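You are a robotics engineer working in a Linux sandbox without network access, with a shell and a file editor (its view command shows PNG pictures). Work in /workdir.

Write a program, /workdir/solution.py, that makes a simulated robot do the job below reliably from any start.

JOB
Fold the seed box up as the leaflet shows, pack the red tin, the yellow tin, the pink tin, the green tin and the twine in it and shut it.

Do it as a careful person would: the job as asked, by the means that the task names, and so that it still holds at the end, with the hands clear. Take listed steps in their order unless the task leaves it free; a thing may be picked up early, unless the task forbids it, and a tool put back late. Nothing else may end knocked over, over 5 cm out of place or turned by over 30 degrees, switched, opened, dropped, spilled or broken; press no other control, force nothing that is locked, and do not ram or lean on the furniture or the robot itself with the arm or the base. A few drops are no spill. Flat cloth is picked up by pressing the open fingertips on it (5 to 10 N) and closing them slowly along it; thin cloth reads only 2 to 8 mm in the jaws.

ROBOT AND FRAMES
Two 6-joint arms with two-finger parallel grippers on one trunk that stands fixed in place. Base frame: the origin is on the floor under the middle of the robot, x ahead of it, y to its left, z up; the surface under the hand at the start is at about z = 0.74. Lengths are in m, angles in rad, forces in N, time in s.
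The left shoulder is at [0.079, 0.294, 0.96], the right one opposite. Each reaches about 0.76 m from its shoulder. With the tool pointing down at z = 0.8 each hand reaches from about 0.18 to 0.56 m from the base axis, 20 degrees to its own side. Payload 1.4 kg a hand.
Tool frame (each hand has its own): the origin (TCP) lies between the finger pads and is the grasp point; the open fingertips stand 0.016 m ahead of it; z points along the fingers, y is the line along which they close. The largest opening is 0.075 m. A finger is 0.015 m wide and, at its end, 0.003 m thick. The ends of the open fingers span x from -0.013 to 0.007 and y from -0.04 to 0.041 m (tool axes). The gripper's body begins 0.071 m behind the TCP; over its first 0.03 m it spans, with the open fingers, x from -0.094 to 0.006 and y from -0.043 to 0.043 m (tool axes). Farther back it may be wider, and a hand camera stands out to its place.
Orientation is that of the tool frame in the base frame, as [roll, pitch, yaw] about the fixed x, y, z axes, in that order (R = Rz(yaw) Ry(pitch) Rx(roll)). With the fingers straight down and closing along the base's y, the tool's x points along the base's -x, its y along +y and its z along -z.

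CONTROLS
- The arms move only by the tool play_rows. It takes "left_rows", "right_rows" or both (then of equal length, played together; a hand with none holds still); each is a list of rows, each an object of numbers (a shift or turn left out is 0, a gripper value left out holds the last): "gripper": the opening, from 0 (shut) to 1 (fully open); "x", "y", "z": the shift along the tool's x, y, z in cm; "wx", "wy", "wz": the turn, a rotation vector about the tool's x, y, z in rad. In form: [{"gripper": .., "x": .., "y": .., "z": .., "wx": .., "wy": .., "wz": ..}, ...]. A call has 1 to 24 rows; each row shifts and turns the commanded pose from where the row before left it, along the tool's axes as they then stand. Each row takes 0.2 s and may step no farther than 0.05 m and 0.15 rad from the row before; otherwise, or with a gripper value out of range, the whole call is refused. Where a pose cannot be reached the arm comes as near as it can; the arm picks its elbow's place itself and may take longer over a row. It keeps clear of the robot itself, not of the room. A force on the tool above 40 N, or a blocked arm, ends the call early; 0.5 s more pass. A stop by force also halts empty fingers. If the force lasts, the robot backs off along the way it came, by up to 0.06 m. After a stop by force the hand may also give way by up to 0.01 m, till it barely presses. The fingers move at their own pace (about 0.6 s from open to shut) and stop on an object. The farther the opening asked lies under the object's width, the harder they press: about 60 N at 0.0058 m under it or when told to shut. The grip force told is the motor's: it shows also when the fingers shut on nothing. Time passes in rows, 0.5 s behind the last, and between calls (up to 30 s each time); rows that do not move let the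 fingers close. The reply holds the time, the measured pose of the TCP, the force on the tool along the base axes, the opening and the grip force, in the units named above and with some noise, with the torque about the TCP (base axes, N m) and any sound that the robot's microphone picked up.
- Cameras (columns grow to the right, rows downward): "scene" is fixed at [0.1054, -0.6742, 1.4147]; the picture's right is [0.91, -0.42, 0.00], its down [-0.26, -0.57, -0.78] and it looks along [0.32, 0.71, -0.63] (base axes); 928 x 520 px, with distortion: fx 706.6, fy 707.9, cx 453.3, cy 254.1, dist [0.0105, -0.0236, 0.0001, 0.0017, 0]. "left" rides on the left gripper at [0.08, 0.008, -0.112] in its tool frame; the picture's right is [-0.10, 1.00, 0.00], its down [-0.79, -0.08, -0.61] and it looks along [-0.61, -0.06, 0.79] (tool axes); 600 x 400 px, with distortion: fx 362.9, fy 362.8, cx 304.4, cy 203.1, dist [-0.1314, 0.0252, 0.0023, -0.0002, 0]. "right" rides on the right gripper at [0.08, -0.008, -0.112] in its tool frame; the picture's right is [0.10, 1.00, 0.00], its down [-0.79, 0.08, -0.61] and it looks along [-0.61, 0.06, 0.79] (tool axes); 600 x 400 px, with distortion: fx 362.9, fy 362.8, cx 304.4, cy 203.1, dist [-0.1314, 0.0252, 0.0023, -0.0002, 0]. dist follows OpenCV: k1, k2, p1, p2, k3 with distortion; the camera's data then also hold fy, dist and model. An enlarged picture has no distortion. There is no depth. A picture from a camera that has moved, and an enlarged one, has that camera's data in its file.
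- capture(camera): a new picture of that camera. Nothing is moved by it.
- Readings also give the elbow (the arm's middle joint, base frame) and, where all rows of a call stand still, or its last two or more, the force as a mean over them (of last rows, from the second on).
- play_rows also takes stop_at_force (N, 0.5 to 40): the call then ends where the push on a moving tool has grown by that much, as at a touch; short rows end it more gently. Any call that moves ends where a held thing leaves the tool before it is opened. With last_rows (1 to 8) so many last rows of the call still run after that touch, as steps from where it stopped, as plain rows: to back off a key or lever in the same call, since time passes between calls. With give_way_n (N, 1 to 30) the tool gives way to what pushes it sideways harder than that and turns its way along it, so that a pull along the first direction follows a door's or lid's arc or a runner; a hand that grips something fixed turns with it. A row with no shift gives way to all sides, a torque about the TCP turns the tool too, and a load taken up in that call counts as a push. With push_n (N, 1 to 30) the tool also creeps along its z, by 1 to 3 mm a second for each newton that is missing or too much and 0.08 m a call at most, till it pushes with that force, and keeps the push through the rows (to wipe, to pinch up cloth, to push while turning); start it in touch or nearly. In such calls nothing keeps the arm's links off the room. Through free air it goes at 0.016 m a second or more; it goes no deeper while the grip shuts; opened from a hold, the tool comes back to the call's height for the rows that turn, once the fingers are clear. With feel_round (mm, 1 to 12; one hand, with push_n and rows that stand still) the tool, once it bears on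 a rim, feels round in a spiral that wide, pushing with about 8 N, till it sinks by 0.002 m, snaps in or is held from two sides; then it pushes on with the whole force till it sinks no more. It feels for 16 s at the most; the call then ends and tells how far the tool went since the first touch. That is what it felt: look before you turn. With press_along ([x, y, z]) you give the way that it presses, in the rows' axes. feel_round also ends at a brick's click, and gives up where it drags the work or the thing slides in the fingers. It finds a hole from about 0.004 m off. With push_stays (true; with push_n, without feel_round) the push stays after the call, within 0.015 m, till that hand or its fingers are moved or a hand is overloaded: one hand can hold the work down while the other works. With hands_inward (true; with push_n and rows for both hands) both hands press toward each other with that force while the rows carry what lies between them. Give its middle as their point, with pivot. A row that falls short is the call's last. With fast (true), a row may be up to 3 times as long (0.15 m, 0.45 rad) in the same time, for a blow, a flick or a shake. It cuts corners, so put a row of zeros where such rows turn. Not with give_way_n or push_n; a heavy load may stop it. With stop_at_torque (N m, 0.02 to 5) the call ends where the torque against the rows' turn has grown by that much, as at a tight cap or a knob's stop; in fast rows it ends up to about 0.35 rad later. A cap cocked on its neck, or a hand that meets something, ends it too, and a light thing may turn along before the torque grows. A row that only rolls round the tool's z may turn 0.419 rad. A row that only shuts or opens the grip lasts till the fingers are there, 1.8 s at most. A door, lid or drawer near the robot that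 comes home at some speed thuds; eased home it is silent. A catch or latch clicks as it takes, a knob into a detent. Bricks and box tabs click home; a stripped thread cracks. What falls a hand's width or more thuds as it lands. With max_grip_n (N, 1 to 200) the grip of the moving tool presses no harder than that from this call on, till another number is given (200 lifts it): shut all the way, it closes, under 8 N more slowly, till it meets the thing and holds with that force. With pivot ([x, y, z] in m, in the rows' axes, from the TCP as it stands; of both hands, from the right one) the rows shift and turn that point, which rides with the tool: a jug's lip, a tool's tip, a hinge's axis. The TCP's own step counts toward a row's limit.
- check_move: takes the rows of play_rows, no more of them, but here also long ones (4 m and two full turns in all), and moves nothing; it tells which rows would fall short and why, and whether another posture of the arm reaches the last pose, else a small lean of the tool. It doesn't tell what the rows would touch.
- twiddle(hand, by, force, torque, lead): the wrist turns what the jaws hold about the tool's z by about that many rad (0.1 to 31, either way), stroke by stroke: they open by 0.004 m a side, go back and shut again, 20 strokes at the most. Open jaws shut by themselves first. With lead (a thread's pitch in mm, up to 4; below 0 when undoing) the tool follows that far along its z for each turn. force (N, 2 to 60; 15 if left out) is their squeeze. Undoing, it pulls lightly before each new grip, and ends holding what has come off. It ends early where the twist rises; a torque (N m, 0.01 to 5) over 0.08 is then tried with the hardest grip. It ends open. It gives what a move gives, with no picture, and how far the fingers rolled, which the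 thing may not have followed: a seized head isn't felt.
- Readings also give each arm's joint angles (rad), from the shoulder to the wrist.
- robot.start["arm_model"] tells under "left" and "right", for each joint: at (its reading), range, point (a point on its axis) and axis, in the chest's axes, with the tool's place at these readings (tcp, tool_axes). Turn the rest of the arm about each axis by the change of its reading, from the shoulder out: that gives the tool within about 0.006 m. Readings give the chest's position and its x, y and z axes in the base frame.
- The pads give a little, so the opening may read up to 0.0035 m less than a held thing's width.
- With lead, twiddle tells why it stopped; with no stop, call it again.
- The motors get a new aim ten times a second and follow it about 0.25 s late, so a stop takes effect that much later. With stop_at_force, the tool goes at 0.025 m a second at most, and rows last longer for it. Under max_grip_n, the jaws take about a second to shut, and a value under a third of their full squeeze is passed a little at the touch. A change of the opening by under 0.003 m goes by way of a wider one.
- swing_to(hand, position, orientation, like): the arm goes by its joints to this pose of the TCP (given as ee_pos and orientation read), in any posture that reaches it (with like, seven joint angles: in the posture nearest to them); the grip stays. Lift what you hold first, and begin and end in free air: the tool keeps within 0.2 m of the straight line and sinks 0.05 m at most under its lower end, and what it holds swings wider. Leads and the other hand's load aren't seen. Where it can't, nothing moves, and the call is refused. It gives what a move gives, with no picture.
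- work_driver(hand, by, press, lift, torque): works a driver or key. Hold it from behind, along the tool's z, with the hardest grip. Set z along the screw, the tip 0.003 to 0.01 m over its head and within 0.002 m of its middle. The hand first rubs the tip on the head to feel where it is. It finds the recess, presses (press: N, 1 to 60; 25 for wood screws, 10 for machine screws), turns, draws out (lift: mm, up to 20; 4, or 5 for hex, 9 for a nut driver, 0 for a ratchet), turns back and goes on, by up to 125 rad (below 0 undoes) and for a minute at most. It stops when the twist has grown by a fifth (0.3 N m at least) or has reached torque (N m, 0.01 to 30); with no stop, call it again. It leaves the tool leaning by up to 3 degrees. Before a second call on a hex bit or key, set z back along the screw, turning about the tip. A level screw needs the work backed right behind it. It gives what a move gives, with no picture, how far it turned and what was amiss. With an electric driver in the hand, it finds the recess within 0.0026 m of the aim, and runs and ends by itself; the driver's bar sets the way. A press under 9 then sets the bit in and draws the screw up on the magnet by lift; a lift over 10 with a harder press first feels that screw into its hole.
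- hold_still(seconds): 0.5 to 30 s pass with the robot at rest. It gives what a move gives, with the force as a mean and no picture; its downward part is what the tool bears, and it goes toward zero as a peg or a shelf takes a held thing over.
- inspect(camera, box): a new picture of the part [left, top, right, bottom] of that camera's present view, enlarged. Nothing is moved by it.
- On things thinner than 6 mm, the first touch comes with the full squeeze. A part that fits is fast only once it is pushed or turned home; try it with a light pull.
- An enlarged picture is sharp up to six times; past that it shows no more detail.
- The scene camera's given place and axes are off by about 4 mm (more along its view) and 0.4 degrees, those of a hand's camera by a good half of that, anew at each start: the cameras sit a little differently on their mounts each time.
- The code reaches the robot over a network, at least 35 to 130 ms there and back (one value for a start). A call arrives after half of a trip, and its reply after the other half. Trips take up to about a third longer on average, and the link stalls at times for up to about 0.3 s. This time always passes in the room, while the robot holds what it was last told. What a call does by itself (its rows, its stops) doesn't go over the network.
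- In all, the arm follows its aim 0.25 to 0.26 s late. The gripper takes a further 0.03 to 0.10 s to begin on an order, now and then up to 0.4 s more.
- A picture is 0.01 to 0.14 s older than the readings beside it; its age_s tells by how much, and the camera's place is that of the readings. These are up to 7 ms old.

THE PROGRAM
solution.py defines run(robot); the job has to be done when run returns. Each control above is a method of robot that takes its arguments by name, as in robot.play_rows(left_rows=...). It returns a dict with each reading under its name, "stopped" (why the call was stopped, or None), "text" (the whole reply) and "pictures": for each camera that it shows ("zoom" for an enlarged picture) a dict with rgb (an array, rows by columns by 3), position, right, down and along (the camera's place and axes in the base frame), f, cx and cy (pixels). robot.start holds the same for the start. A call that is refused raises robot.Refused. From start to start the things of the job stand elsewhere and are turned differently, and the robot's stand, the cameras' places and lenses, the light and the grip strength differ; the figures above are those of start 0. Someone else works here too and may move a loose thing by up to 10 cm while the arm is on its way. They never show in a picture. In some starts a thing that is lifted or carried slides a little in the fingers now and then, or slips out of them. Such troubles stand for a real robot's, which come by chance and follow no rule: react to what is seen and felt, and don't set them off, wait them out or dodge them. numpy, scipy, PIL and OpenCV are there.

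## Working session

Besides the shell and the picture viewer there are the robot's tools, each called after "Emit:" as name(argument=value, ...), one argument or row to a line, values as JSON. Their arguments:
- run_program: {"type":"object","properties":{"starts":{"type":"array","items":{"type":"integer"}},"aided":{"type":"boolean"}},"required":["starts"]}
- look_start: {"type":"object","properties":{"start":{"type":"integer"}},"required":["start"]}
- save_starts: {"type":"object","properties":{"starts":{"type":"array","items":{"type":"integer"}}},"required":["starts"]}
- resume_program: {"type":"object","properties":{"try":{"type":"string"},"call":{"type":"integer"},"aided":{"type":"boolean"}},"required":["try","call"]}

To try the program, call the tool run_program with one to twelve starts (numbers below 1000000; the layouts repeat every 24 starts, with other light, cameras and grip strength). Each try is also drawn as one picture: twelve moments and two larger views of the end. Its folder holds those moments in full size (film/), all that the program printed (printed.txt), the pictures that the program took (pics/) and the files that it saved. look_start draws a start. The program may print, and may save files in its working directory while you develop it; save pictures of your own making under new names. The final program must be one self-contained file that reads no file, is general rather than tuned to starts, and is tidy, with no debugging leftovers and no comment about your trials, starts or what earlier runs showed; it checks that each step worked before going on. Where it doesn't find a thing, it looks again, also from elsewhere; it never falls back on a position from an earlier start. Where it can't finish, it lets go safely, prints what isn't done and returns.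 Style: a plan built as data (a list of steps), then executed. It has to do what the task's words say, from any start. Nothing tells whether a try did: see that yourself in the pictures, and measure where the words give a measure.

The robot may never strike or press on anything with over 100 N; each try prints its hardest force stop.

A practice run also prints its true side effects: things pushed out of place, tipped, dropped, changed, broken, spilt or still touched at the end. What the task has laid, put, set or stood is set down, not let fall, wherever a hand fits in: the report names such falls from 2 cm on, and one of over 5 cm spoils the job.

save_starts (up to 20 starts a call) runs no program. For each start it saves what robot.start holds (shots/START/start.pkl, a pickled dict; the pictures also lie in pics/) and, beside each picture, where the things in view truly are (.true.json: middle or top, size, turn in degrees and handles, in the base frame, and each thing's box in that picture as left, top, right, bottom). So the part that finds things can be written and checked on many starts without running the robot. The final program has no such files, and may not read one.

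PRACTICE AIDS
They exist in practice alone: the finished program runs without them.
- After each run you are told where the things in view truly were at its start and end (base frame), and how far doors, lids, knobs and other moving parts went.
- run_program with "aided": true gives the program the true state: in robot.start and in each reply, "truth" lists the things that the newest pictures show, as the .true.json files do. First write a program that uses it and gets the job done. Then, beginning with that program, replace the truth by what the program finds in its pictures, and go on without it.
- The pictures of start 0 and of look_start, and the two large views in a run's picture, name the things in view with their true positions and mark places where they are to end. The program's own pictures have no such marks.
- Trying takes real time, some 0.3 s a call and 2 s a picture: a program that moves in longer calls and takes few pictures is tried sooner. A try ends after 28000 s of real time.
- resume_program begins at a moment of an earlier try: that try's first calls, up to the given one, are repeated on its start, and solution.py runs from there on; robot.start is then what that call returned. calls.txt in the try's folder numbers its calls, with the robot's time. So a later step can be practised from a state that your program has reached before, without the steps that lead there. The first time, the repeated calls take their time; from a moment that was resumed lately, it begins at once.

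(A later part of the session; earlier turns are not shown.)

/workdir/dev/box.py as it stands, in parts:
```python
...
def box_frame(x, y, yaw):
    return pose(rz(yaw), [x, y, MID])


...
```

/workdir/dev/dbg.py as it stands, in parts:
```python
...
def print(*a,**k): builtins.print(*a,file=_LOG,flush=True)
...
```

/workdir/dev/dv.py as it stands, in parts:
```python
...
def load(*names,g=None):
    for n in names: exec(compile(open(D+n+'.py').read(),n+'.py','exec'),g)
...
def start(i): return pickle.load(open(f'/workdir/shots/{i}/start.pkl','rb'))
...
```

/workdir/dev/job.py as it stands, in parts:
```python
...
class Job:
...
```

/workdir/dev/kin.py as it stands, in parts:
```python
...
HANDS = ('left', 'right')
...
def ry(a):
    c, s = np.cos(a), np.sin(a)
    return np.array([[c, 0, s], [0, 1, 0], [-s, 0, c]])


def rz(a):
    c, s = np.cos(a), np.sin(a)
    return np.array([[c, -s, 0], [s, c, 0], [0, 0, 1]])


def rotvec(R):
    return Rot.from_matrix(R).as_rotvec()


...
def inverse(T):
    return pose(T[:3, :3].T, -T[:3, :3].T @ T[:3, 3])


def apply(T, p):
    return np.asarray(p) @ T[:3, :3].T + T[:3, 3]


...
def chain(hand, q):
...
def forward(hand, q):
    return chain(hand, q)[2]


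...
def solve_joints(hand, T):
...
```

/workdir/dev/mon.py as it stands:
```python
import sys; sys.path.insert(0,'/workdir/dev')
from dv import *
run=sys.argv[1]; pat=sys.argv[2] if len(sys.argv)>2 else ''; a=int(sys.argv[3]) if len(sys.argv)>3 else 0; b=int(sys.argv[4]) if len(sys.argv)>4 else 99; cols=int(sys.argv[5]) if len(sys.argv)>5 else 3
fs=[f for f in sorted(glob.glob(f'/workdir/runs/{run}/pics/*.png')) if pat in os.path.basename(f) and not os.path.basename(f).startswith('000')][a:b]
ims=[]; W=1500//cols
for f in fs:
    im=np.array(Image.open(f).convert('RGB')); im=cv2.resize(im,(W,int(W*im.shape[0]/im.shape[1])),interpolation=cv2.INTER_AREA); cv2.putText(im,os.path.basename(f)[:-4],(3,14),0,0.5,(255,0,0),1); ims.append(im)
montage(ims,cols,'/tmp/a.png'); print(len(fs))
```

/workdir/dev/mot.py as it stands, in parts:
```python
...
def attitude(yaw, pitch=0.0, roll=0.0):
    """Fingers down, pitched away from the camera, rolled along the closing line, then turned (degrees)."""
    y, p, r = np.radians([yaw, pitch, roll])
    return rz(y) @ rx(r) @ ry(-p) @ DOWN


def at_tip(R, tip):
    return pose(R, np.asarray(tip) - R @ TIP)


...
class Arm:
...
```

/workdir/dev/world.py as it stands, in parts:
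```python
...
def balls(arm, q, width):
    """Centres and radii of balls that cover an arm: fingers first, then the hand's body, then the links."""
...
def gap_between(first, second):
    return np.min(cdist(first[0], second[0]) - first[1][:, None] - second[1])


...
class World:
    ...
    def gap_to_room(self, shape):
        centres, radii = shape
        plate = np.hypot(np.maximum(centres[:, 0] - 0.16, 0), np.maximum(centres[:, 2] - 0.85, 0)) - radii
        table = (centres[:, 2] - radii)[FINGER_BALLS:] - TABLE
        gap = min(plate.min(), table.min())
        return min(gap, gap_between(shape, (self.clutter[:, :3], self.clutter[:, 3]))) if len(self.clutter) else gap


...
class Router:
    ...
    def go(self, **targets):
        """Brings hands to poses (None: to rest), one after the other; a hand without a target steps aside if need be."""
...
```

```bash
cd /workdir; dev/lg 013 5 4
```

```text
== 5
== 0 survey
  place_camera 264 320 309
  place_camera 230 287 289
  place_camera 130 141 144
  place_camera 170 187 184
  place_camera 229 274 264
  place_camera 184 231 230
  place_camera 148 178 175
  place_camera 121 152 147
  place_camera 173 188 186
  place_camera 137 163 157
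  place_camera 157 179 170
  place_camera 128 142 141
  place_camera 165 197 196
  place_camera 165 204 200
  place_camera 214 259 253
  place_camera 133 142 136
  place_camera 138 168 160
  place_camera 178 195 192
  place_camera 190 211 205
  calibrate [0.9 1.7 2.9 1.7 1.1 2.3 2.1 1.  2.1 1.1 0.9 2.3 2.2 1.7 1.  1.8 1.8 1.2]
18 shots {'left': array([-12.,  11.,   7.,   4.,  12., -17.,   5.,   2.,   2.,  -1., -11.,   1.,  -3.,   2.,  -2.,  -2.,  -3.]), 'right': array([ -1.,  13.,  11., -27., -32., -33.,  -6.,   6.,   5.,  -0., -11.,   0.,   1.,   3.,  -3.,  -2.,  -2.])}
-- call 42 t 81 cpu 30
== 1 far side
arrange 0.0164 {'hand': 'left', 'flip': -1, 'pitch': 0} [-30, -60] [ 3.   1.7 -9.4]
look box 358 67 -8
[100] R -33 -63 -1 e -3 -3 -2 w0 n 0 0 -19 | 
[105] L 81 32 -1 e 3 2 -2 w75 n 0 0 -9 | 
[112] L 81 31 -1 e 3 1 -2 w70 n 0 0 -9 | 
[114] L 74 32 -2 e -4 2 -3 w50 n 0 0 -17 | 
[116] L 54 34 -17 e -24 4 -18 w16 n 0 1 -16 | 
[117] L 84 32 3 e 6 2 2 w75 n -2 0 -2 | 
[119] L 160 29 41 e 0 -1 -4 w75 n 0 0 1 | 
look 
[124] L 78 31 0 e 0 1 -1 w75 n 0 0 -10 | 
[131] L 78 31 -0 e 0 1 -2 w64 n 0 0 -9 | 
[132] L 82 31 -2 e -3 1 -3 w63 n 0 0 -17 | FS=5
!! stopped in row 8 (left hand): the arm was blocked (hand on something outside); the commanded pose is now the measured one []
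[134] L 80 29 -1 e 0 0 0 w39 n 0 0 0 | box 359 67 -8 FS=8
[136] L 89 35 2 e 5 5 1 w75 n -1 -1 -3 | 
[138] L 151 33 34 e -9 3 -11 w75 n 0 0 3 | 
look 
!! stopped in row 3 (left hand): the force on the tool passed its limit at 40 N (the readings are from after the stop); the commanded pose is now the measured one []
[140] L 146 33 1 e -2 3 -0 w75 n 0 0 -1 | 
[141] L 143 32 3 e -5 2 2 w75 n -3 -1 1 | box 358 67 -7 FS=10
[142] L 137 34 16 e -5 4 -2 w75 n -4 -1 3 | box 355 67 -7 FS=25
[143] L 131 38 22 e -5 8 -5 w75 n -5 -1 3 | box 353 69 -5 tilt 1 FS=31
[144] L 117 43 25 e -10 13 -8 w75 n -5 -2 2 | box 345 69 -3 FS=37
[145] L 110 45 29 e -6 15 -8 w75 n -5 -2 2 | box 341 69 -2 FS=43
[146] L 98 45 31 e 0 15 -8 w52 n -5 -2 2 | box 333 67 0 FS=47
[147] L 90 45 32 e 2 15 -7 w35 n -4 -2 0 | box 327 65 1 FS=49
[148] L 87 45 31 e 12 15 -2 w36 n -5 -2 -1 | box 325 65 1
[150] L 121 31 72 e -1 1 -5 w35 n 0 0 1 | box 324 64 2 FS=22
look 
[154] L 144 28 6 e -1 -2 -1 w75 n 0 1 1 | 
[155] L 118 28 6 e -27 -2 -2 w75 n -1 0 1 | box 301 57 5
[156] L 110 27 9 e -32 -3 -4 w75 n -1 1 2 | box 293 55 6 FS=21
[157] L 99 30 14 e -37 0 -8 w75 n -1 1 2 | box 282 53 8
[158] L 84 34 18 e -43 4 -12 w75 n -1 1 3 | box 268 51 10
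[159] L 75 33 25 e -41 3 -12 w75 n -1 1 2 | box 266 50 10
[160] L 62 33 30 e -36 3 -10 w52 n 0 1 2 | 
[161] L 54 34 29 e -33 4 -10 w35 n 0 1 1 | 
[162] L 49 34 25 e -29 4 -10 w35 n 0 1 1 | 
!! out of reach left -0.017 [-0.5  0.5  0.4  0.6 -0.  -2.1]
[163] L 41 34 16 e -26 4 -11 w35 n 1 1 1 | 
[165] L 113 27 75 e 0 -3 -2 w35 n 0 1 1 | 
look 
!! out of reach left -0.142 [-0.5  0.5  0.4  0.7 -0.  -2.2]
!! out of reach left -0.153 [-0.5  0.6  0.5  0.5 -0.  -2.2]
!! out of reach left -0.168 [-0.5  0.6  0.5  0.5 -0.  -2.2]
[169] L 141 24 10 e -5 -6 3 w75 n 1 0 -2 | box 263 49 11 FS=20
!! out of reach left -0.169 [-0.5  0.6  0.5  0.5 -0.  -2.2]
[170] L 127 26 9 e -18 -4 2 w74 n -2 0 -0 | box 252 43 14
!! out of reach left -0.175 [-0.5  0.5  0.5  0.5 -0.  -2.2]
[171] L 126 28 12 e -16 -2 -2 w75 n -3 1 2 | box 251 43 14 FS=22
!! out of reach left -0.186 [-0.5  0.5  0.5  0.6 -0.  -2.2]
[172] L 124 32 14 e -12 2 -8 w74 n -5 1 6 | box 250 44 14
!! out of reach left -0.203 [-0.5  0.5  0.5  0.6 -0.  -2.3]
!! None ['left hand out of reach, approached as far as the arm can: row 2 (row 2: the arm would meet the other arm; short by 0.005 m and 0.0 rad)']
[173] L 123 36 18 e -5 6 -12 w74 n -7 1 8 | box 249 44 15
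!! out of reach left -0.228 [-0.6  0.4  0.6  0.6 -0.  -2.3]
!! None ['left hand out of reach, approached as far as the arm can: row 1 (row 1: the arm would meet the other arm; short by 0.005 m and 0.017 rad)']
[174] L 122 36 18 e 7 6 -18 w74 n -10 3 15 | 
!! out of reach left -0.241 [-0.6  0.4  0.6  0.6 -0.  -2.3]
[175] L 100 35 21 e 2 5 -18 w51 n -7 3 13 | box 232 36 17
!! out of reach left -0.245 [-0.6  0.4  0.6  0.6 -0.  -2.3]
[176] L 81 38 22 e -6 8 -17 w34 n -4 2 10 | 
!! out of reach left -0.267 [-0.6  0.4  0.6  0.6 -0.  -2.3]
!! None ['left hand out of reach, approached as far as the arm can: row 1 (row 1: the arm would meet the other arm; short by 0.004 m and 0.017 rad)']
[177] L 81 37 21 e 3 7 -14 w34 n -4 2 7 | 
!! out of reach left -0.287 [-0.6  0.4  0.7  0.5 -0.  -2.4]
!! None ['left hand out of reach, approached as far as the arm can: row 1 (row 1: the arm would meet the other arm; short by 0.014 m and 0.017 rad)']
[177] L 81 36 22 e 11 6 -7 w34 n -5 0 2 | 
!! out of reach left -0.303 [-0.6  0.4  0.7  0.5 -0.  -2.4]
!! None ['left hand out of reach, approached as far as the arm can: row 1 (row 1: the arm would meet the other arm; short by 0.013 m and 0.017 rad)']
[178] L 81 36 23 e 18 6 2 w34 n -4 -2 -4 | 
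!! out of reach left -0.284 [-0.6  0.4  0.7  0.5 -0.  -2.3]
!! out of reach left -0.258 [-0.6  0.4  0.6  0.6 -0.  -2.3]
!! out of reach left -0.231 [-0.6  0.4  0.6  0.6 -0.  -2.3]
!! out of reach left -0.204 [-0.5  0.4  0.5  0.6 -0.  -2.3]
!! out of reach left -0.19 [-0.5  0.4  0.4  0.8 -0.  -2.2]
[180] L 143 34 87 e 29 4 10 w35 n -3 -3 -3 | 
look 
!! out of reach left -0.337 [-0.5  0.4  0.6  0.6 -0.  -2.4]
!! out of reach left -0.354 [-0.6  0.5  0.6  0.5 -0.  -2.4]
!! out of reach left -0.374 [-0.6  0.5  0.7  0.4 -0.  -2.4]
[185] L 167 14 21 e 22 -16 15 w74 n -2 0 -3 | 
!! out of reach left -0.376 [-0.6  0.5  0.7  0.5 -0.  -2.4]
[186] L 161 15 21 e 17 -15 14 w74 n -6 0 -1 | 
!! out of reach left -0.384 [-0.6  0.4  0.7  0.5 -0.  -2.4]
!! None ['left hand out of reach, approached as far as the arm can: row 1 (row 1: the arm would meet the other arm; short by 0.007 m and 0.017 rad)']
[186] L 161 15 23 e 20 -15 9 w74 n -7 2 3 | 
!! out of reach left -0.4 [-0.6  0.4  0.7  0.5 -0.  -2.5]
!! None ['left hand out of reach, approached as far as the arm can: row 1 (row 1: the arm would meet the other arm; short by 0.005 m and 0.017 rad)']
[187] L 161 15 23 e 25 -15 0 w74 n -10 4 10 | 
!! out of reach left -0.423 [-0.6  0.3  0.7  0.5 -0.  -2.5]
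!! None ['left hand out of reach, approached as far as the arm can: row 1 (row 1: the arm would meet the other arm; short by 0.008 m and 0.017 rad)']
[188] L 161 15 23 e 34 -15 -8 w74 n -13 7 17 | 
!! out of reach left -0.456 [-0.7  0.3  0.7  0.5 -0.  -2.5]
!! None ['left hand out of reach, approached as far as the arm can: row 1 (row 1: the arm would meet the other arm; short by 0.005 m and 0.017 rad)']
[189] L 161 15 23 e 46 -15 -14 w74 n -16 9 23 | 
!! out of reach left -0.475 [-0.7  0.3  0.7  0.5 -0.  -2.5]
!! None ['left hand out of reach, approached as far as the arm can: row 1 (row 1: the arm would meet the other arm; short by 0.003 m and 0.017 rad)']
[190] L 138 19 23 e 40 -11 -17 w52 n -12 7 20 | 
!! out of reach left -0.48 [-0.7  0.3  0.7  0.5 -0.  -2.5]
[190] L 122 22 23 e 34 -8 -16 w35 n -10 5 16 | 
!! out of reach left -0.51 [-0.7  0.3  0.8  0.5 -0.  -2.6]
!! None ['left hand out of reach, approached as far as the arm can: row 1 (row 1: the arm would meet the other arm; short by 0.003 m and 0.017 rad)']
[191] L 122 22 22 e 44 -8 -13 w35 n -10 4 13 | 
!! out of reach left -0.537 [-0.7  0.3  0.8  0.5 -0.  -2.6]
!! None ['left hand out of reach, approached as far as the arm can: row 1 (row 1: the arm would meet the other arm; short by 0.016 m and 0.035 rad)']
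[192] L 122 21 23 e 53 -9 -6 w35 n -11 2 7 | 
!! out of reach left -0.559 [-0.8  0.3  0.8  0.4 -0.  -2.6]
!! None ['left hand out of reach, approached as far as the arm can: row 1 (row 1: the arm would meet the other arm; short by 0.008 m and 0.017 rad)']
[193] L 122 21 23 e 59 -9 2 w35 n -10 0 1 | 
!! out of reach left -0.57 [-0.8  0.3  0.8  0.4 -0.  -2.6]
!! None ['left hand out of reach, approached as far as the arm can: row 1 (row 1: the arm would meet the other arm; short by 0.006 m and 0.017 rad)']
[193] L 122 21 23 e 62 -9 8 w35 n -10 -2 -4 | 
!! out of reach left -0.547 [-0.7  0.3  0.8  0.5 -0.  -2.6]
!! out of reach left -0.509 [-0.7  0.3  0.8  0.5 -0.  -2.6]
!! out of reach left -0.466 [-0.7  0.3  0.7  0.6 -0.  -2.5]
!! out of reach left -0.424 [-0.6  0.3  0.7  0.6 -0.  -2.5]
!! out of reach left -0.405 [-0.6  0.2  0.6  0.7 -0.  -2.5]
!! None ['left hand out of reach, approached as far as the arm can: row 4 (row 4: joint 6 at its end (1 is at the shoulder); short by 0.015 m and 0.052 rad)']
[195] L 163 23 52 e 49 -7 -24 w35 n -9 7 21 | 
look 
!! out of reach left -0.337 [-0.5  0.4  0.6  0.6 -0.  -2.4]
!! out of reach left -0.354 [-0.6  0.5  0.6  0.5 -0.  -2.4]
!! None ['left hand out of reach, approached as far as the arm can: row 4 (row 4: joint 6 at its end (1 is at the shoulder); short by 0.011 m and 0.0 rad)']
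!! out of reach left -0.374 [-0.6  0.5  0.7  0.4 -0.  -2.4]
[200] L 203 22 -1 e 57 -8 -8 w74 n -11 5 17 | box 232 35 17 tilt 1 FS=1
!! out of reach left -0.376 [-0.6  0.5  0.7  0.5 -0.  -2.4]
[200] L 183 16 -2 e 38 -14 -9 w75 n -12 6 18 | box 233 34 17 FS=8
!! out of reach left -0.384 [-0.6  0.4  0.7  0.5 -0.  -2.4]
[201] L 179 16 -1 e 37 -14 -15 w75 n -12 8 22 | FS=10
!! out of reach left -0.4 [-0.6  0.4  0.7  0.5 -0.  -2.5]
[202] L 155 20 -1 e 19 -10 -23 w75 n -9 8 23 | 
!! out of reach left -0.423 [-0.6  0.3  0.7  0.5 -0.  -2.5]
[203] L 154 23 4 e 27 -7 -27 w74 n -12 8 25 | 
!! out of reach left -0.456 [-0.7  0.3  0.7  0.5 -0.  -2.5]
[204] L 154 22 8 e 39 -8 -28 w74 n -14 10 29 | 
!! out of reach left -0.475 [-0.7  0.3  0.7  0.5 -0.  -2.5]
[205] L 135 21 18 e 37 -9 -21 w52 n -11 7 21 | box 233 33 17 FS=12
!! out of reach left -0.48 [-0.7  0.3  0.7  0.5 -0.  -2.5]
[207] L 118 24 19 e 30 -6 -20 w35 n -8 5 16 | 
!! out of reach left -0.51 [-0.7  0.3  0.8  0.5 -0.  -2.6]
[208] L 117 22 18 e 39 -8 -17 w34 n -9 5 15 | 
!! out of reach left -0.537 [-0.7  0.3  0.8  0.5 -0.  -2.6]
!! None ['left hand out of reach, approached as far as the arm can: row 1 (row 1: the arm would meet the other arm; short by 0.012 m and 0.035 rad)']
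[208] L 117 21 18 e 47 -9 -11 w34 n -9 4 10 | box 233 33 16
!! out of reach left -0.559 [-0.8  0.3  0.8  0.4 -0.  -2.6]
!! None ['left hand out of reach, approached as far as the arm can: row 1 (row 1: the arm would meet the other arm; short by 0.009 m and 0.017 rad)']
[209] L 117 21 18 e 53 -9 -3 w34 n -9 1 3 | box 232 33 16
!! out of reach left -0.577 [-0.8  0.3  0.8  0.4 -0.  -2.6]
[210] L 118 19 13 e 60 -11 4 w34 n -9 0 -1 | box 233 33 16
!! out of reach left -0.559 [-0.8  0.3  0.8  0.5 -0.  -2.6]
!! out of reach left -0.519 [-0.7  0.3  0.8  0.5 -0.  -2.6]
!! out of reach left -0.471 [-0.7  0.3  0.7  0.6 -0.  -2.5]
!! out of reach left -0.424 [-0.6  0.3  0.7  0.6 -0.  -2.5]
!! out of reach left -0.405 [-0.6  0.2  0.6  0.7 -0.  -2.5]
[212] L 178 31 68 e 65 1 -9 w35 n -10 0 9 | 
look 
-- call 155 t 215 cpu 3
== 4
== 0 survey
  place_camera 247 289 281
  place_camera 210 251 246
  place_camera 202 240 238
  place_camera 230 270 275
  place_camera 234 280 275
  place_camera 156 184 181
  place_camera 136 154 148
  place_camera 133 150 147
  place_camera 164 200 202
  place_camera 145 182 177
  place_camera 164 170 171
  place_camera 183 219 214
  place_camera 154 179 176
  place_camera 246 286 281
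  place_camera 209 247 244
  place_camera 132 146 136
  place_camera 146 172 169
  place_camera 179 211 206
  place_camera 174 193 183
  calibrate [2.1 2.1 3.4 1.2 2.4 1.8 1.9 1.2 1.5 2.1 1.2 2.  1.7 1.5 0.8 2.4 1.5 1.2]
18 shots {'left': array([-16.,  13.,  -1., -29.,  24., -73.,  -8.,   4.,   1.,  -2., -19.,   0.,   1.,  -3.,  -2.,  -0.,  -1.]), 'right': array([ -1.,  24.,  -2., -29., -27., -35., -12.,   5.,   5.,  -3., -16.,  -0.,  -1.,   1.,  -2.,   3.,   2.])}
-- call 42 t 83 cpu 34
== 1 far side
arrange 0.0174 {'hand': 'left', 'flip': -1, 'pitch': 0} [-30, -60] [ 3.   1.7 -9.4]
!! None ['right hand out of reach, approached as far as the arm can: row 24 (row 24: the arm would meet the other arm; short by 0.031 m and 0.087 rad)']
!! None ['left hand out of reach, approached as far as the arm can: row 2 (row 2: the arm would meet the other arm; short by 0.004 m and 0.052 rad)']
!! stopped in row 9 (left hand): the force on the tool passed its limit at 53 N (the readings are from after the stop); the commanded pose is now the measured one []
look box 364 269 1
!! out of reach right -0.022 [ 1.2  1.4 -1.2  1.1 -0.2 -0.9]
!! out of reach right -0.081 [ 1.2  1.5 -1.3  1.1 -0.2 -0.9]
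!! out of reach right -0.081 [ 1.2  1.5 -1.3  1.1 -0.2 -0.9]
!! out of reach right -0.081 [ 1.2  1.5 -1.3  1.1 -0.2 -0.9]
!! out of reach right -0.081 [ 1.2  1.5 -1.3  1.1 -0.2 -0.9]
[99] R -34 -62 -4 e -4 -2 -6 w0 n 0 0 -19 | 
!! stopped in row 3 (right hand): the arm was blocked (hand on something outside); the commanded pose is now the measured one ['left hand out of reach, approached as far as the arm can: row 2 (row 2: the arm would meet the other arm; short by 0.008 m and 0.087
!! stopped in row 15 (left hand): the force on the tool passed its limit at 44 N (the readings are from after the stop) (hand on the other arm); the commanded pose is now the measured one []
[125] L -50 186 40 e 0 0 0 w75 n 0 0 0 | box 365 268 1
!! None ['left hand out of reach, approached as far as the arm can: row 1 (row 1: the arm would meet the other arm; short by 0.012 m and 0.122 rad)']
[126] L -51 186 40 e -129 186 38 w72 n -12 -90 42 | 
[127] L -48 187 33 e -124 187 31 w72 n -12 -90 43 | 
!! None ['left hand out of reach, approached as far as the arm can: row 1 (row 1: the arm would meet the other arm; short by 0.015 m and 0.035 rad)']
[128] L -48 187 33 e -124 187 31 w72 n -12 -90 39 | 
!! None ['left hand out of reach, approached as far as the arm can: row 1 (row 1: the arm would meet the other arm; short by 0.046 m and 0.157 rad)']
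[128] L -47 188 34 e -123 188 32 w72 n -12 -90 57 | 
!! stopped in row 2 (left hand): the force on the tool passed its limit at 44 N (the readings are from after the stop); the commanded pose is now the measured one ['left hand out of reach, approached as far as the arm can: row 2 (row 2: the arm would meet the 
[129] L -100 146 1 e 0 0 0 w72 n 0 0 0 | 
look 
!! None ['left hand out of reach, approached as far as the arm can: row 1 (row 1: the arm would meet the other arm; short by 0.011 m and 0.105 rad)']
!! stopped in row 5 (left hand): the force on the tool passed its limit at 45 N (the readings are from after the stop); the commanded pose is now the measured one []
[134] L -60 197 37 e 0 0 0 w72 n 0 0 0 | 
!! None ['left hand out of reach, approached as far as the arm can: row 1 (row 1: the arm would meet the other arm; short by 0.007 m and 0.07 rad)']
[135] L -61 198 37 e -140 198 35 w72 n -20 -129 82 | 
!! None ['left hand out of reach, approached as far as the arm can: row 1 (row 1: the arm would meet the other arm; short by 0.02 m and 0.052 rad)']
[136] L -62 197 36 e -138 197 34 w72 n -21 -130 77 | 
!! None ['left hand out of reach, approached as far as the arm can: row 1 (row 1: the arm would meet the other arm; short by 0.011 m and 0.017 rad)']
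[136] L -62 198 35 e -138 198 34 w72 n -21 -132 76 | 
!! None ['left hand out of reach, approached as far as the arm can: row 1 (row 1: the arm would meet the other arm; short by 0.035 m and 0.105 rad)']
[137] L -62 198 36 e -138 198 35 w72 n -22 -131 92 | 
!! None ['left hand out of reach, approached as far as the arm can: row 1 (row 1: the arm would meet the other arm; short by 0.013 m and 0.105 rad)']
[138] L -110 154 -0 e -270 154 -45 w72 n -1 -140 200 | 
look 
!! stopped in row 2 (left hand): the force on the tool passed its limit at 47 N (the readings are from after the stop) (hand on the other arm); the commanded pose is now the measured one ['left hand out of reach, approached as far as the arm can: row 1 (row 1:
!! None ['left hand out of reach, approached as far as the arm can: row 1 (row 1: the arm would meet the other arm; short by 0.003 m and 0.017 rad)']
!! stopped in row 9 (left hand): the force on the tool passed its limit at 42 N (the readings are from after the stop) (hand on the other arm); the commanded pose is now the measured one ["left hand out of reach, approached as far as the arm can: row 9 (row 9:
[158] L -78 208 40 e 0 0 0 w72 n 0 0 0 | 
!! None ['left hand out of reach, approached as far as the arm can: row 1 (row 1: the arm would meet the other arm; short by 0.016 m and 0.122 rad)']
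[160] L -78 209 41 e -156 209 39 w72 n -21 -182 116 | 
[160] L -74 209 34 e -150 209 33 w71 n -15 -157 103 | 
!! stopped in row 2 (left hand): the force on the tool passed its limit at 57 N (the readings are from after the stop); the commanded pose is now the measured one []
[161] L -76 208 34 e 0 0 0 w71 n 0 0 0 | 
!! None ['left hand out of reach, approached as far as the arm can: row 1 (row 1: the arm would meet the other arm; short by 0.003 m and 0.017 rad)']
[162] L -76 207 33 e -152 207 31 w71 n -6 -147 110 | 
!! None ['left hand out of reach, approached as far as the arm can: row 1 (row 1: the arm would meet the other arm; short by 0.013 m and 0.105 rad)']
[163] L -110 149 -0 e -270 149 -45 w71 n 19 -107 162 | 
look 
!! None ['left hand out of reach, approached as far as the arm can: row 1 (row 1: the arm would meet the other arm; short by 0.025 m and 0.035 rad)']
!! stopped in row 5 (left hand): the force on the tool passed its limit at 46 N (the readings are from after the stop); the commanded pose is now the measured one []
[168] L -78 208 34 e 0 0 0 w71 n 0 0 0 | 
!! None ['left hand out of reach, approached as far as the arm can: row 1 (row 1: the arm would meet the other arm; short by 0.008 m and 0.07 rad)']
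[168] L -79 208 33 e -158 208 32 w71 n -2 -154 104 | 
[169] L -78 210 27 e -154 210 25 w71 n 4 -134 90 | 
!! stopped in row 2 (left hand): the force on the tool passed its limit at 48 N (the readings are from after the stop); the commanded pose is now the measured one []
[170] L -82 208 27 e 0 0 0 w71 n 0 0 0 | box 365 269 1
!! stopped in row 17 (left hand): the force on the tool passed its limit at 43 N (the readings are from after the stop) (hand on the other arm); the commanded pose is now the measured one ['left hand out of reach, approached as far as the arm can: row 17 (row 
[174] L -1 85 5 e 0 0 0 w71 n 0 0 0 | box 403 220 0
[176] L 164 1 48 e 4 1 3 w71 n 0 0 -1 | 
look 
Traceback (most recent call last):
  File "solution.py", line 1067, in dev_run
    try: getattr(J,step)(*args)
         ~~~~~~~~~~~~~~~^^^^^^^
  File "solution.py", line 1010, in side
    self.raise_panel(name, 51.5, [(0, 0), (30, 0.001), (-30, 0.001), (55, 0.002), (-55, 0.002)], spots, 1.0, 150)
    ~~~~~~~~~~~~~~~~^^^^^^^^^^^^^^^^^^^^^^^^^^^^^^^^^^^^^^^^^^^^^^^^^^^^^^^^^^^^^^^^^^^^^^^^^^^^^^^^^^^^^^^^^^^^^
  File "solution.py", line 991, in raise_panel
    raise Trouble(f'the {name} could not be lifted')
<run_path>.Trouble: the far side could not be lifted
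```

```bash
cd /workdir/dev; cat > p1.py <<'E'
def run(robot):
    J=Job(robot); H=J.hands; J.world.box=box_frame(.33,.1,0); J.router.go(left=None,right=None)
    rng=np.random.default_rng(0); out=[]
    def rows(T0,Ts):
        R=[]
        for T in Ts:
            s=inverse(T0)@T; T0=T; R.append(dict(zip(('x','y','z','wx','wy','wz'),map(float,np.r_[100*s[:3,3],rotvec(s[:3,:3])]))))
        return R
    def rnd(h,c):
        while True:
            R=rz(rng.uniform(0,6.3))@ry(rng.uniform(0,.9))@attitude(rng.uniform(0,360))
            q,r=solve_joints(h,at_tip(R,c+rng.normal(0,[.04,.05,.02])))
            if r>.1 and J.world.gap_to_room(balls(H[h],q,.075))>0.015: return q
    while len(out)<500:
        c=np.array([rng.uniform(.3,.42),rng.uniform(-.1,.28),.79]); a,b=HANDS if rng.random()<.5 else HANDS[::-1]
        qa,qb=rnd(a,c),rnd(b,c)
        if gap_between(balls(H[a],qa,.075),balls(H[b],qb,.075))>0.03: continue
        A=[H[a].aim+(qa-H[a].aim)*s for s in np.linspace(0,1,6)[1:]]+[qa]*19
        B=[H[b].aim]*5+[H[b].aim+(qb-H[b].aim)*s for s in np.r_[.2,np.linspace(.4,1,18)]]
        r=robot.check_move(**{a+'_rows':rows(H[a].sent,[forward(a,q) for q in A]),b+'_rows':rows(H[b].sent,[forward(b,q) for q in B])})
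        out.append(dict(a=a,b=b,A=A,B=B,r=r))
        if len(out)<4: print(r)
    pickle.dump(out,open('probe.pkl','wb'))
E
./mk p1
```

```text
(no output)
```

Emit:
run_program(
  starts=[3],
)

```text
start 3: the program ran to its end; ended at 39 s after 502 calls; force stops 0; side effects: none; picture: runs/014_start3/film.png
truly, at the start (base frame, m): seed box middle [0.305, -0.009, 0.742], turned 180.0 degrees; red tin middle [0.553, -0.126, 0.755], turned 143.0 degrees; seed box inside top [0.305, -0.011, 0.743], turned 180.0 degrees; yellow tin middle [0.561, -0.061, 0.755], turned 160.0 degrees; pink tin middle [0.569, 0.005, 0.755], turned 177.0 degrees; green tin middle [0.577, 0.07, 0.755], turned -166.0 degrees; twine middle [0.585, 0.136, 0.756], turned 83.0 degrees; seed box back wall middle [0.305, -0.112, 0.742], turned to 0.0 degrees (shut 90.0, open 0.0); seed box wall top middle [0.305, 0.122, 0.742], turned to 0.0 degrees (shut 90.0, open 0.0); seed box front wall middle [0.305, 0.093, 0.742], turned to -0.0 degrees (shut 90.0, open 0.0); seed box inner wall middle [0.305, 0.15, 0.742], turned to 0.0 degrees (shut 90.0, open 0.0); seed box lid middle [0.305, -0.209, 0.742], turned to 0.5 degrees (shut 90.0, open 0.0); seed box left front ear middle [0.427, 0.093, 0.742], turned to -0.0 degrees (shut 90.0, open 0.0); seed box left back ear middle [0.427, -0.111, 0.742], turned to 0.1 degrees (shut 90.0, open 0.0); seed box right back ear middle [0.183, -0.111, 0.741], turned to 0.0 degrees (shut 90.0, open 0.0); seed box left lid wing middle [0.416, -0.212, 0.742], turned to -0.0 degrees (shut 90.0, open 0.0)
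truly, at the end (base frame, m): seed box middle [0.305, -0.009, 0.742], turned 180.0 degrees; red tin middle [0.553, -0.126, 0.755], turned 143.0 degrees; seed box inside top [0.305, -0.011, 0.743], turned 180.0 degrees; yellow tin middle [0.561, -0.061, 0.755], turned 160.0 degrees; pink tin middle [0.569, 0.005, 0.755], turned 177.0 degrees; green tin middle [0.577, 0.07, 0.755], turned -166.0 degrees; twine middle [0.585, 0.136, 0.756], turned 83.0 degrees; hand towel middle [0.34, -0.367, 0.76]; red sock middle [0.264, -0.569, 0.767]; red sock middle [0.397, -0.565, 0.765]; dark wooden tray middle [0.328, -0.565, 0.76], turned -90.0 degrees; seed box lid flap middle [0.305, -0.301, 0.743], turned to 0.1 degrees (shut 90.0, open 0.0); seed box lid middle [0.305, -0.209, 0.742], turned to 0.5 degrees (shut 90.0, open 0.0); seed box right lid wing middle [0.193, -0.212, 0.742], turned to -0.0 degrees (shut 90.0, open 0.0); seed box left lid wing middle [0.416, -0.212, 0.742], turned to -0.0 degrees (shut 90.0, open 0.0); green t-shirt middle [0.56, 0.34, 0.779]
truly, parts that move: seed box back wall turns from 90 (shut) to 0 (open) degrees: 0 at the start, 0 to 0 on the way, 0 at the end; seed box wall top turns from 90 (shut) to 0 (open) degrees: 0 at the start, 0 to 0 on the way, 0 at the end; seed box front wall turns from 90 (shut) to 0 (open) degrees: -0 at the start, -0 to -0 on the way, -0 at the end; seed box inner wall turns from 90 (shut) to 0 (open) degrees: 0 at the start, 0 to 0 on the way, 0 at the end; seed box lid turns from 90 (shut) to 0 (open) degrees: 0.5 at the start, 0.5 to 0.5 on the way, 0.5 at the end; seed box left front ear turns from 90 (shut) to 0 (open) degrees: -0 at the start, -0 to -0 on the way, -0 at the end; seed box left back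 ear turns from 90 (shut) to 0 (open) degrees: 0.1 at the start, 0.1 to 0.1 on the way, 0.1 at the end; seed box right back ear turns from 90 (shut) to 0 (open) degrees: 0 at the start, 0 to 0 on the way, 0 at the end
```

```bash
cd /workdir; head -c 2500 runs/014_start3/log.txt; ls runs/014_start3
```

```text
{'stopped': None, 'text': 'every row is in reach', 'every row is in reach': '', 'pictures': {}}
{'stopped': None, 'text': 'right hand would fall short: row 18, 19, 20, 21, 22, 23, 24 (row 18: the arm would meet the other arm; short by 0.01 m and 0.035 rad; another posture of the arm reaches the last pose)', 'right hand would fall short': 'row 18, 19, 20, 21, 22, 23, 24 (row 18: the arm would meet the other arm; short by 0.01 m and 0.035 rad; another posture of the arm reaches the last pose)', 'pictures': {}}
{'stopped': None, 'text': 'right hand would fall short: row 24 (row 24: the arm would meet the other arm; short by 0.021 m and 0.035 rad; another posture of the arm reaches the last pose)', 'right hand would fall short': 'row 24 (row 24: the arm would meet the other arm; short by 0.021 m and 0.035 rad; another posture of the arm reaches the last pose)', 'pictures': {}}
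calls.txt
film
film.png
log.txt
pics
printed.txt
probe.pkl
solution.py
```

```bash
cd /workdir/dev; cat > /tmp/an.py <<'E'
import sys,re; sys.path.insert(0,'/workdir/dev')
from dv import *
load('box','mot','world',g=globals())
D=pickle.load(open('/workdir/runs/014_start3/probe.pkl','rb'))
from collections import Counter
C=Counter(); F=[];P=[]
def segs(h,q):
    p,_,T=chain(h,q); t=lambda *x:apply(T,np.array(x)/1000)
    S=[(p[1],p[2]),(p[2],p[3]),(p[3],p[4]),(p[4],t(-44,0,-85)),(t(-44,0,-72),t(0,0,0)),(t(0,0,-123),t(86,0,-121))]
    return np.array([[a+s*(b-a) for s in np.linspace(0,1,15)] for a,b in S])
def dist(d,k):
    A=segs(d['a'],d['A'][k]);B=segs(d['b'],d['B'][k]); M=np.linalg.norm(A[:,None,:,None]-B[None,:,None,:],axis=-1).min((2,3)); return np.minimum(M,M.T)
s=start(3); arms={h:Arm(h,s) for h in HANDS}
g=lambda d,k:gap_between(balls(arms[d['a']],d['A'][k],.075),balls(arms[d['b']],d['B'][k],.075))
GF=[];GP=[]
for d in D:
    m=re.findall(r'\(row (\d+): ([^;]*);',d['r']['text']); k=min([int(a) for a,_ in m]+[25])-1
    why=[b for a,b in m if int(a)==k+1]; C[why[0] if why else 'ok']+=1
    for j in range(max(5,k-4),k): F.append(dist(d,j)); GF.append(g(d,j))
    if why and 'other arm' in why[0]: P.append(dist(d,k)); GP.append(g(d,k))
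print(C); F=np.array(F);P=np.array(P)
print('upper fore wrist motor fingers camera'); print((F.min(0)*1000).round()); print((np.percentile(F,1,axis=0)*1000).round())
print('gap at blocked',np.percentile(GP,[0,25,50,75,90,95,100])*1000,'free',np.percentile(GF,[0,5,25,50])*1000)
for p,gp in zip(P,GP):
    if gp>0.008: r=p-F.min(0); i=np.unravel_index(r.argmin(),r.shape); print(round(gp*1000),tuple(map(int,i)),round(p[i]*1000),round(r[i]*1000),end=' | ')
E
python3 /tmp/an.py; python3 mon.py 013_start4 . 0 0 3 2>/dev/null; ls /workdir/runs/013_start4/film; grep -n "" /workdir/runs/013_start4/calls.txt | sed -n 42,50p | cut -c1-200
```

```text
Counter({'the arm would meet the other arm': 351, 'ok': 149})
upper fore wrist motor fingers camera
[[223. 109. 111. 127. 191. 143.]
 [109.  69.  69.  89. 108.  60.]
 [111.  69.  87.  85. 100.  40.]
 [127.  89.  85.  53.  40.   1.]
 [191. 108. 100.  40.   2.   4.]
 [143.  60.  40.   1.   4.   6.]]
[[276. 147. 149. 176. 215. 188.]
 [147.  94.  95. 115. 142.  80.]
 [149.  95. 111. 109. 116.  56.]
 [176. 115. 109.  81.  61.  38.]
 [215. 142. 116.  61.  24.  44.]
 [188.  80.  56.  38.  44.  19.]]
gap at blocked [-40.2873 -17.8303  -2.9153  22.5209  45.8836  52.4068  62.8832] free [-39.2625 -19.0709  -3.184   23.68  ]
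15 (2, 2) 127 40 | 10 (0, 4) 226 36 | 57 (1, 4) 168 59 | 17 (2, 4) 117 17 | 12 (2, 2) 123 36 | 27 (1, 5) 115 55 | 14 (1, 3) 112 23 | 45 (2, 4) 160 60 | 23 (2, 2) 105 17 | 37 (2, 2) 118 30 | 16 (1, 3) 100 11 | 11 (2, 4) 151 50 | 26 (2, 4) 127 27 | 52 (2, 4) 148 48 | 17 (2, 2) 98 11 | 40 (2, 4) 155 55 | 15 (1, 4) 120 12 | 46 (1, 5) 123 63 | 43 (1, 4) 138 30 | 44 (2, 4) 145 45 | 44 (1, 4) 142 34 | 19 (1, 5) 85 25 | 14 (1, 3) 121 32 | 18 (1, 4) 125 16 | 46 (2, 5) 108 68 | 52 (1, 4) 155 46 | 45 (2, 4) 158 57 | 30 (2, 4) 115 15 | 61 (1, 3) 150 61 | 42 (1, 5) 111 51 | 15 (2, 4) 129 29 | 32 (2, 4) 155 55 | 16 (2, 2) 101 14 | 35 (2, 4) 149 49 | 23 (2, 2) 111 24 | 50 (2, 5) 112 72 | 16 (2, 4) 118 18 | 42 (2, 4) 158 58 | 61 (2, 4) 163 62 | 12 (2, 2) 94 6 | 32 (1, 5) 98 37 | 27 (2, 4) 147 47 | 22 (2, 4) 123 23 | 17 (1, 3) 101 12 | 41 (1, 5) 112 52 | 26 (2, 4) 144 44 | 51 (1, 3) 135 46 | 37 (2, 2) 129 42 | 36 (1, 5) 102 42 | 42 (2, 4) 145 45 | 23 (2, 2) 102 14 | 12 (2, 4) 153 52 | 45 (1, 5) 113 53 | 10 (1, 3) 93 4 | 58 (1, 3) 144 56 | 53 (1, 4) 167 59 | 22 (2, 5) 95 55 | 15 (2, 2) 135 47 | 34 (2, 2) 115 27 | 41 (1, 4) 138 29 | 53 (2, 4) 153 53 | 34 (2, 4) 152 52 | 19 (2, 5) 84 44 | 33 (2, 5) 95 55 | 36 (2, 2) 122 34 | 8 (2, 2) 116 29 | 19 (2, 2) 109 21 | 49 (1, 3) 133 44 | 13 (2, 4) 156 55 | 18 (0, 4) 202 11 | 41 (2, 4) 150 50 | 35 (1, 5) 116 56 | 8 (2, 2) 120 32 | 53 (0, 5) 187 43 | 23 (1, 5) 89 29 | 20 (0, 2) 144 33 | 32 (2, 4) 151 51 | 63 (2, 4) 173 73 | 17 (2, 4) 122 22 | 18 (2, 4) 115 15 | 20 (1, 4) 132 24 | 34 (2, 2) 133 46 | 22 (2, 2) 119 32 | 49 (2, 4) 165 64 | 22 (1, 5) 99 39 | 42 (2, 4) 150 50 | 52 (2, 4) 167 66 | 20 (2, 5) 82 42 | 49 (2, 4) 161 61 | 11 (2, 2) 132 45 | 14 (2, 4) 135 35 | 46 (2, 5) 109 69 | 48 (0, 4) 246 56 | 21 (2, 4) 130 30 | 26 (1, 4) 131 22 | 59 (2, 4) 170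 70 | 22 (2, 4) 123 23 | 36 (2, 4) 152 51 | 55 (1, 3) 139 50 | 13 (2, 4) 132 32 | 15 (2, 4) 107 7 | 50 (1, 4) 139 31 | 19 (2, 2) 98 11 | 22 (2, 4) 136 36 | 61 (2, 4) 163 63 | 26 (1, 5) 92 31 | 38 (1, 4) 148 40 | 55 (2, 4) 167 67 | 11 (2, 2) 109 21 | 50 (1, 4) 163 55 | 22 (2, 4) 151 50 | 13 (2, 2) 114 27 | 41 (1, 5) 116 55 | 41 (2, 4) 146 45 | 15 (1, 4) 113 5 | 12 (1, 5) 97 36 | 54 (2, 4) 155 55 | 53 (1, 3) 135 46 | 51 (1, 5) 119 58 | 51 (2, 4) 147 47 | 55 (2, 4) 169 69 | 10 (1, 5) 85 25 | 29 (1, 5) 95 35 | 47 (1, 4) 157 48 | 54 (1, 4) 166 58 | 36 (2, 4) 151 50 | 20 (1, 3) 104 15 | 49 (2, 4) 140 40 | 58 (1, 4) 168 59 | 16 (2, 4) 122 21 | 42 (1, 3) 126 37 | 8 (1, 4) 105 -4 | 44 (1, 5) 120 60 | 46 (2, 4) 149 48 | 10 (1, 5) 76 16 | 23 (2, 4) 165 65 | 60 (1, 4) 170 62 | 46 (2, 4) 134 34 | 21 (2, 4) 114 14 | 39 (2, 4) 142 42 | 27 (2, 2) 110 23 | 46 (1, 4) 149 41 | 00_0s.png
01_19s.png
02_31s.png
03_44s.png
04_61s.png
05_75s.png
06_92s.png
07_105s.png
08_125s.png
09_139s.png
10_160s.png
11_176s.png
42:42 83.4 s hold_still
43:43 86.1 s play_rows
44:44 91.6 s play_rows
45:45 92.6 s play_rows
46:46 95.1 s play_rows
47:47 95.1 s capture
48:48 96.7 s play_rows
49:49 98.7 s play_rows
50:50 99.8 s play_rows
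```

```bash
cd /workdir/dev; cat > /tmp/an2.py <<'E'
import sys,re; sys.path.insert(0,'/workdir/dev')
from dv import *
from scipy.optimize import minimize
D=pickle.load(open('/workdir/runs/014_start3/probe.pkl','rb'))
def pts(h,q):
    p,_,T=chain(h,q); t=lambda *x:apply(T,np.array(x)/1000)
    return dict(p1=p[1],p2=p[2],p3=p[3],p4=p[4],m=t(-44,0,-85),tcp=t(0,0,0),cam=t(80,0,-112),f=t(-44,0,0),b=t(0,0,-70))
F=[];P=[]
for d in D:
    m=re.findall(r'\(row (\d+): ([^;]*);',d['r']['text']); k=min([int(a) for a,_ in m]+[25])-1
    c=lambda j:(pts(d['a'],d['A'][j]),pts(d['b'],d['B'][j]))
    if k>6: F.append(c(k-2)); 
    if k<24: P.append(c(k))
s=np.linspace(0,1,12)[:,None]
for model in [['p1 p2','p2 p3','p3 p4','p4 tcp'],['p1 p2','p2 p3','p3 tcp'],['p1 p2','p2 p4','p4 tcp'],['p1 p2','p2 p3','p3 p4','p4 m','b tcp','cam cam'],['p1 p2','p2 p3','p3 p4','p4 m','m tcp']]:
    n=len(model); iu=np.triu_indices(n)
    def dist(c):
        A,B=[np.array([p[m.split()[0]]*(1-s)+p[m.split()[1]]*s for m in model]) for p in c]
        M=np.linalg.norm(A[:,None,:,None]-B[None,:,None,:],axis=-1).min((2,3)); return np.minimum(M,M.T)[iu]*1000
    f=np.array([dist(c) for c in F]); p=np.array([dist(c) for c in P])
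    L=lambda t:np.sum(np.maximum(0,(p-t).min(1))**1.5)*3+np.sum(np.maximum(0,-(f-t).min(1))**1.5)
    t=np.percentile(f,2,axis=0)
    for it in range(6):
        for i in range(len(t)):
            g=np.arange(0,230,2.); t[i]=g[np.argmin([L(np.where(np.arange(len(t))==i,x,t)) for x in g])]
    M=np.zeros((n,n)); M[iu]=t; print(model,round(L(t)),np.percentile((p-t).min(1),[50,95,99,100]).round(),np.percentile((f-t).min(1),[0,5,50]).round()); print(M)
E
python3 /tmp/an2.py
```

```text
['p1 p2', 'p2 p3', 'p3 p4', 'p4 tcp'] 32368 [-29.  24.  53.  64.] [-66. -27.   7.]
[[  0.   0.   0. 196.]
 [  0.   0.   0.   0.]
 [  0.   0.   0. 154.]
 [  0.   0.   0.   0.]]
['p1 p2', 'p2 p3', 'p3 tcp'] 46601 [-24.  22.  51.  59.] [-99. -52.  11.]
[[  0.   0. 220.]
 [  0.   0. 164.]
 [  0.   0.  46.]]
['p1 p2', 'p2 p4', 'p4 tcp'] 36677 [-27.  24.  49.  59.] [-74. -34.   9.]
[[  0.   0. 204.]
 [  0.   0. 156.]
 [  0.   0.   0.]]
['p1 p2', 'p2 p3', 'p3 p4', 'p4 m', 'b tcp', 'cam cam'] 18359 [-21.  15.  28.  40.] [-48. -29.  13.]
[[226.   0.   0.   0. 228.   0.]
 [  0.   0.   0. 154. 174. 122.]
 [  0.   0.   0. 128. 124.  64.]
 [  0.   0.   0.   0.   0.   0.]
 [  0.   0.   0.   0.   0.   0.]
 [  0.   0.   0.   0.   0.   0.]]
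['p1 p2', 'p2 p3', 'p3 p4', 'p4 m', 'm tcp'] 31405 [-22.  21.  53.  63.] [-70. -28.  10.]
[[  0.   0.   0. 200. 228.]
 [  0.   0.   0.   0.   0.]
 [  0.   0.   0. 122. 156.]
 [  0.   0.   0.   0.   0.]
 [  0.   0.   0.   0.   0.]]
```

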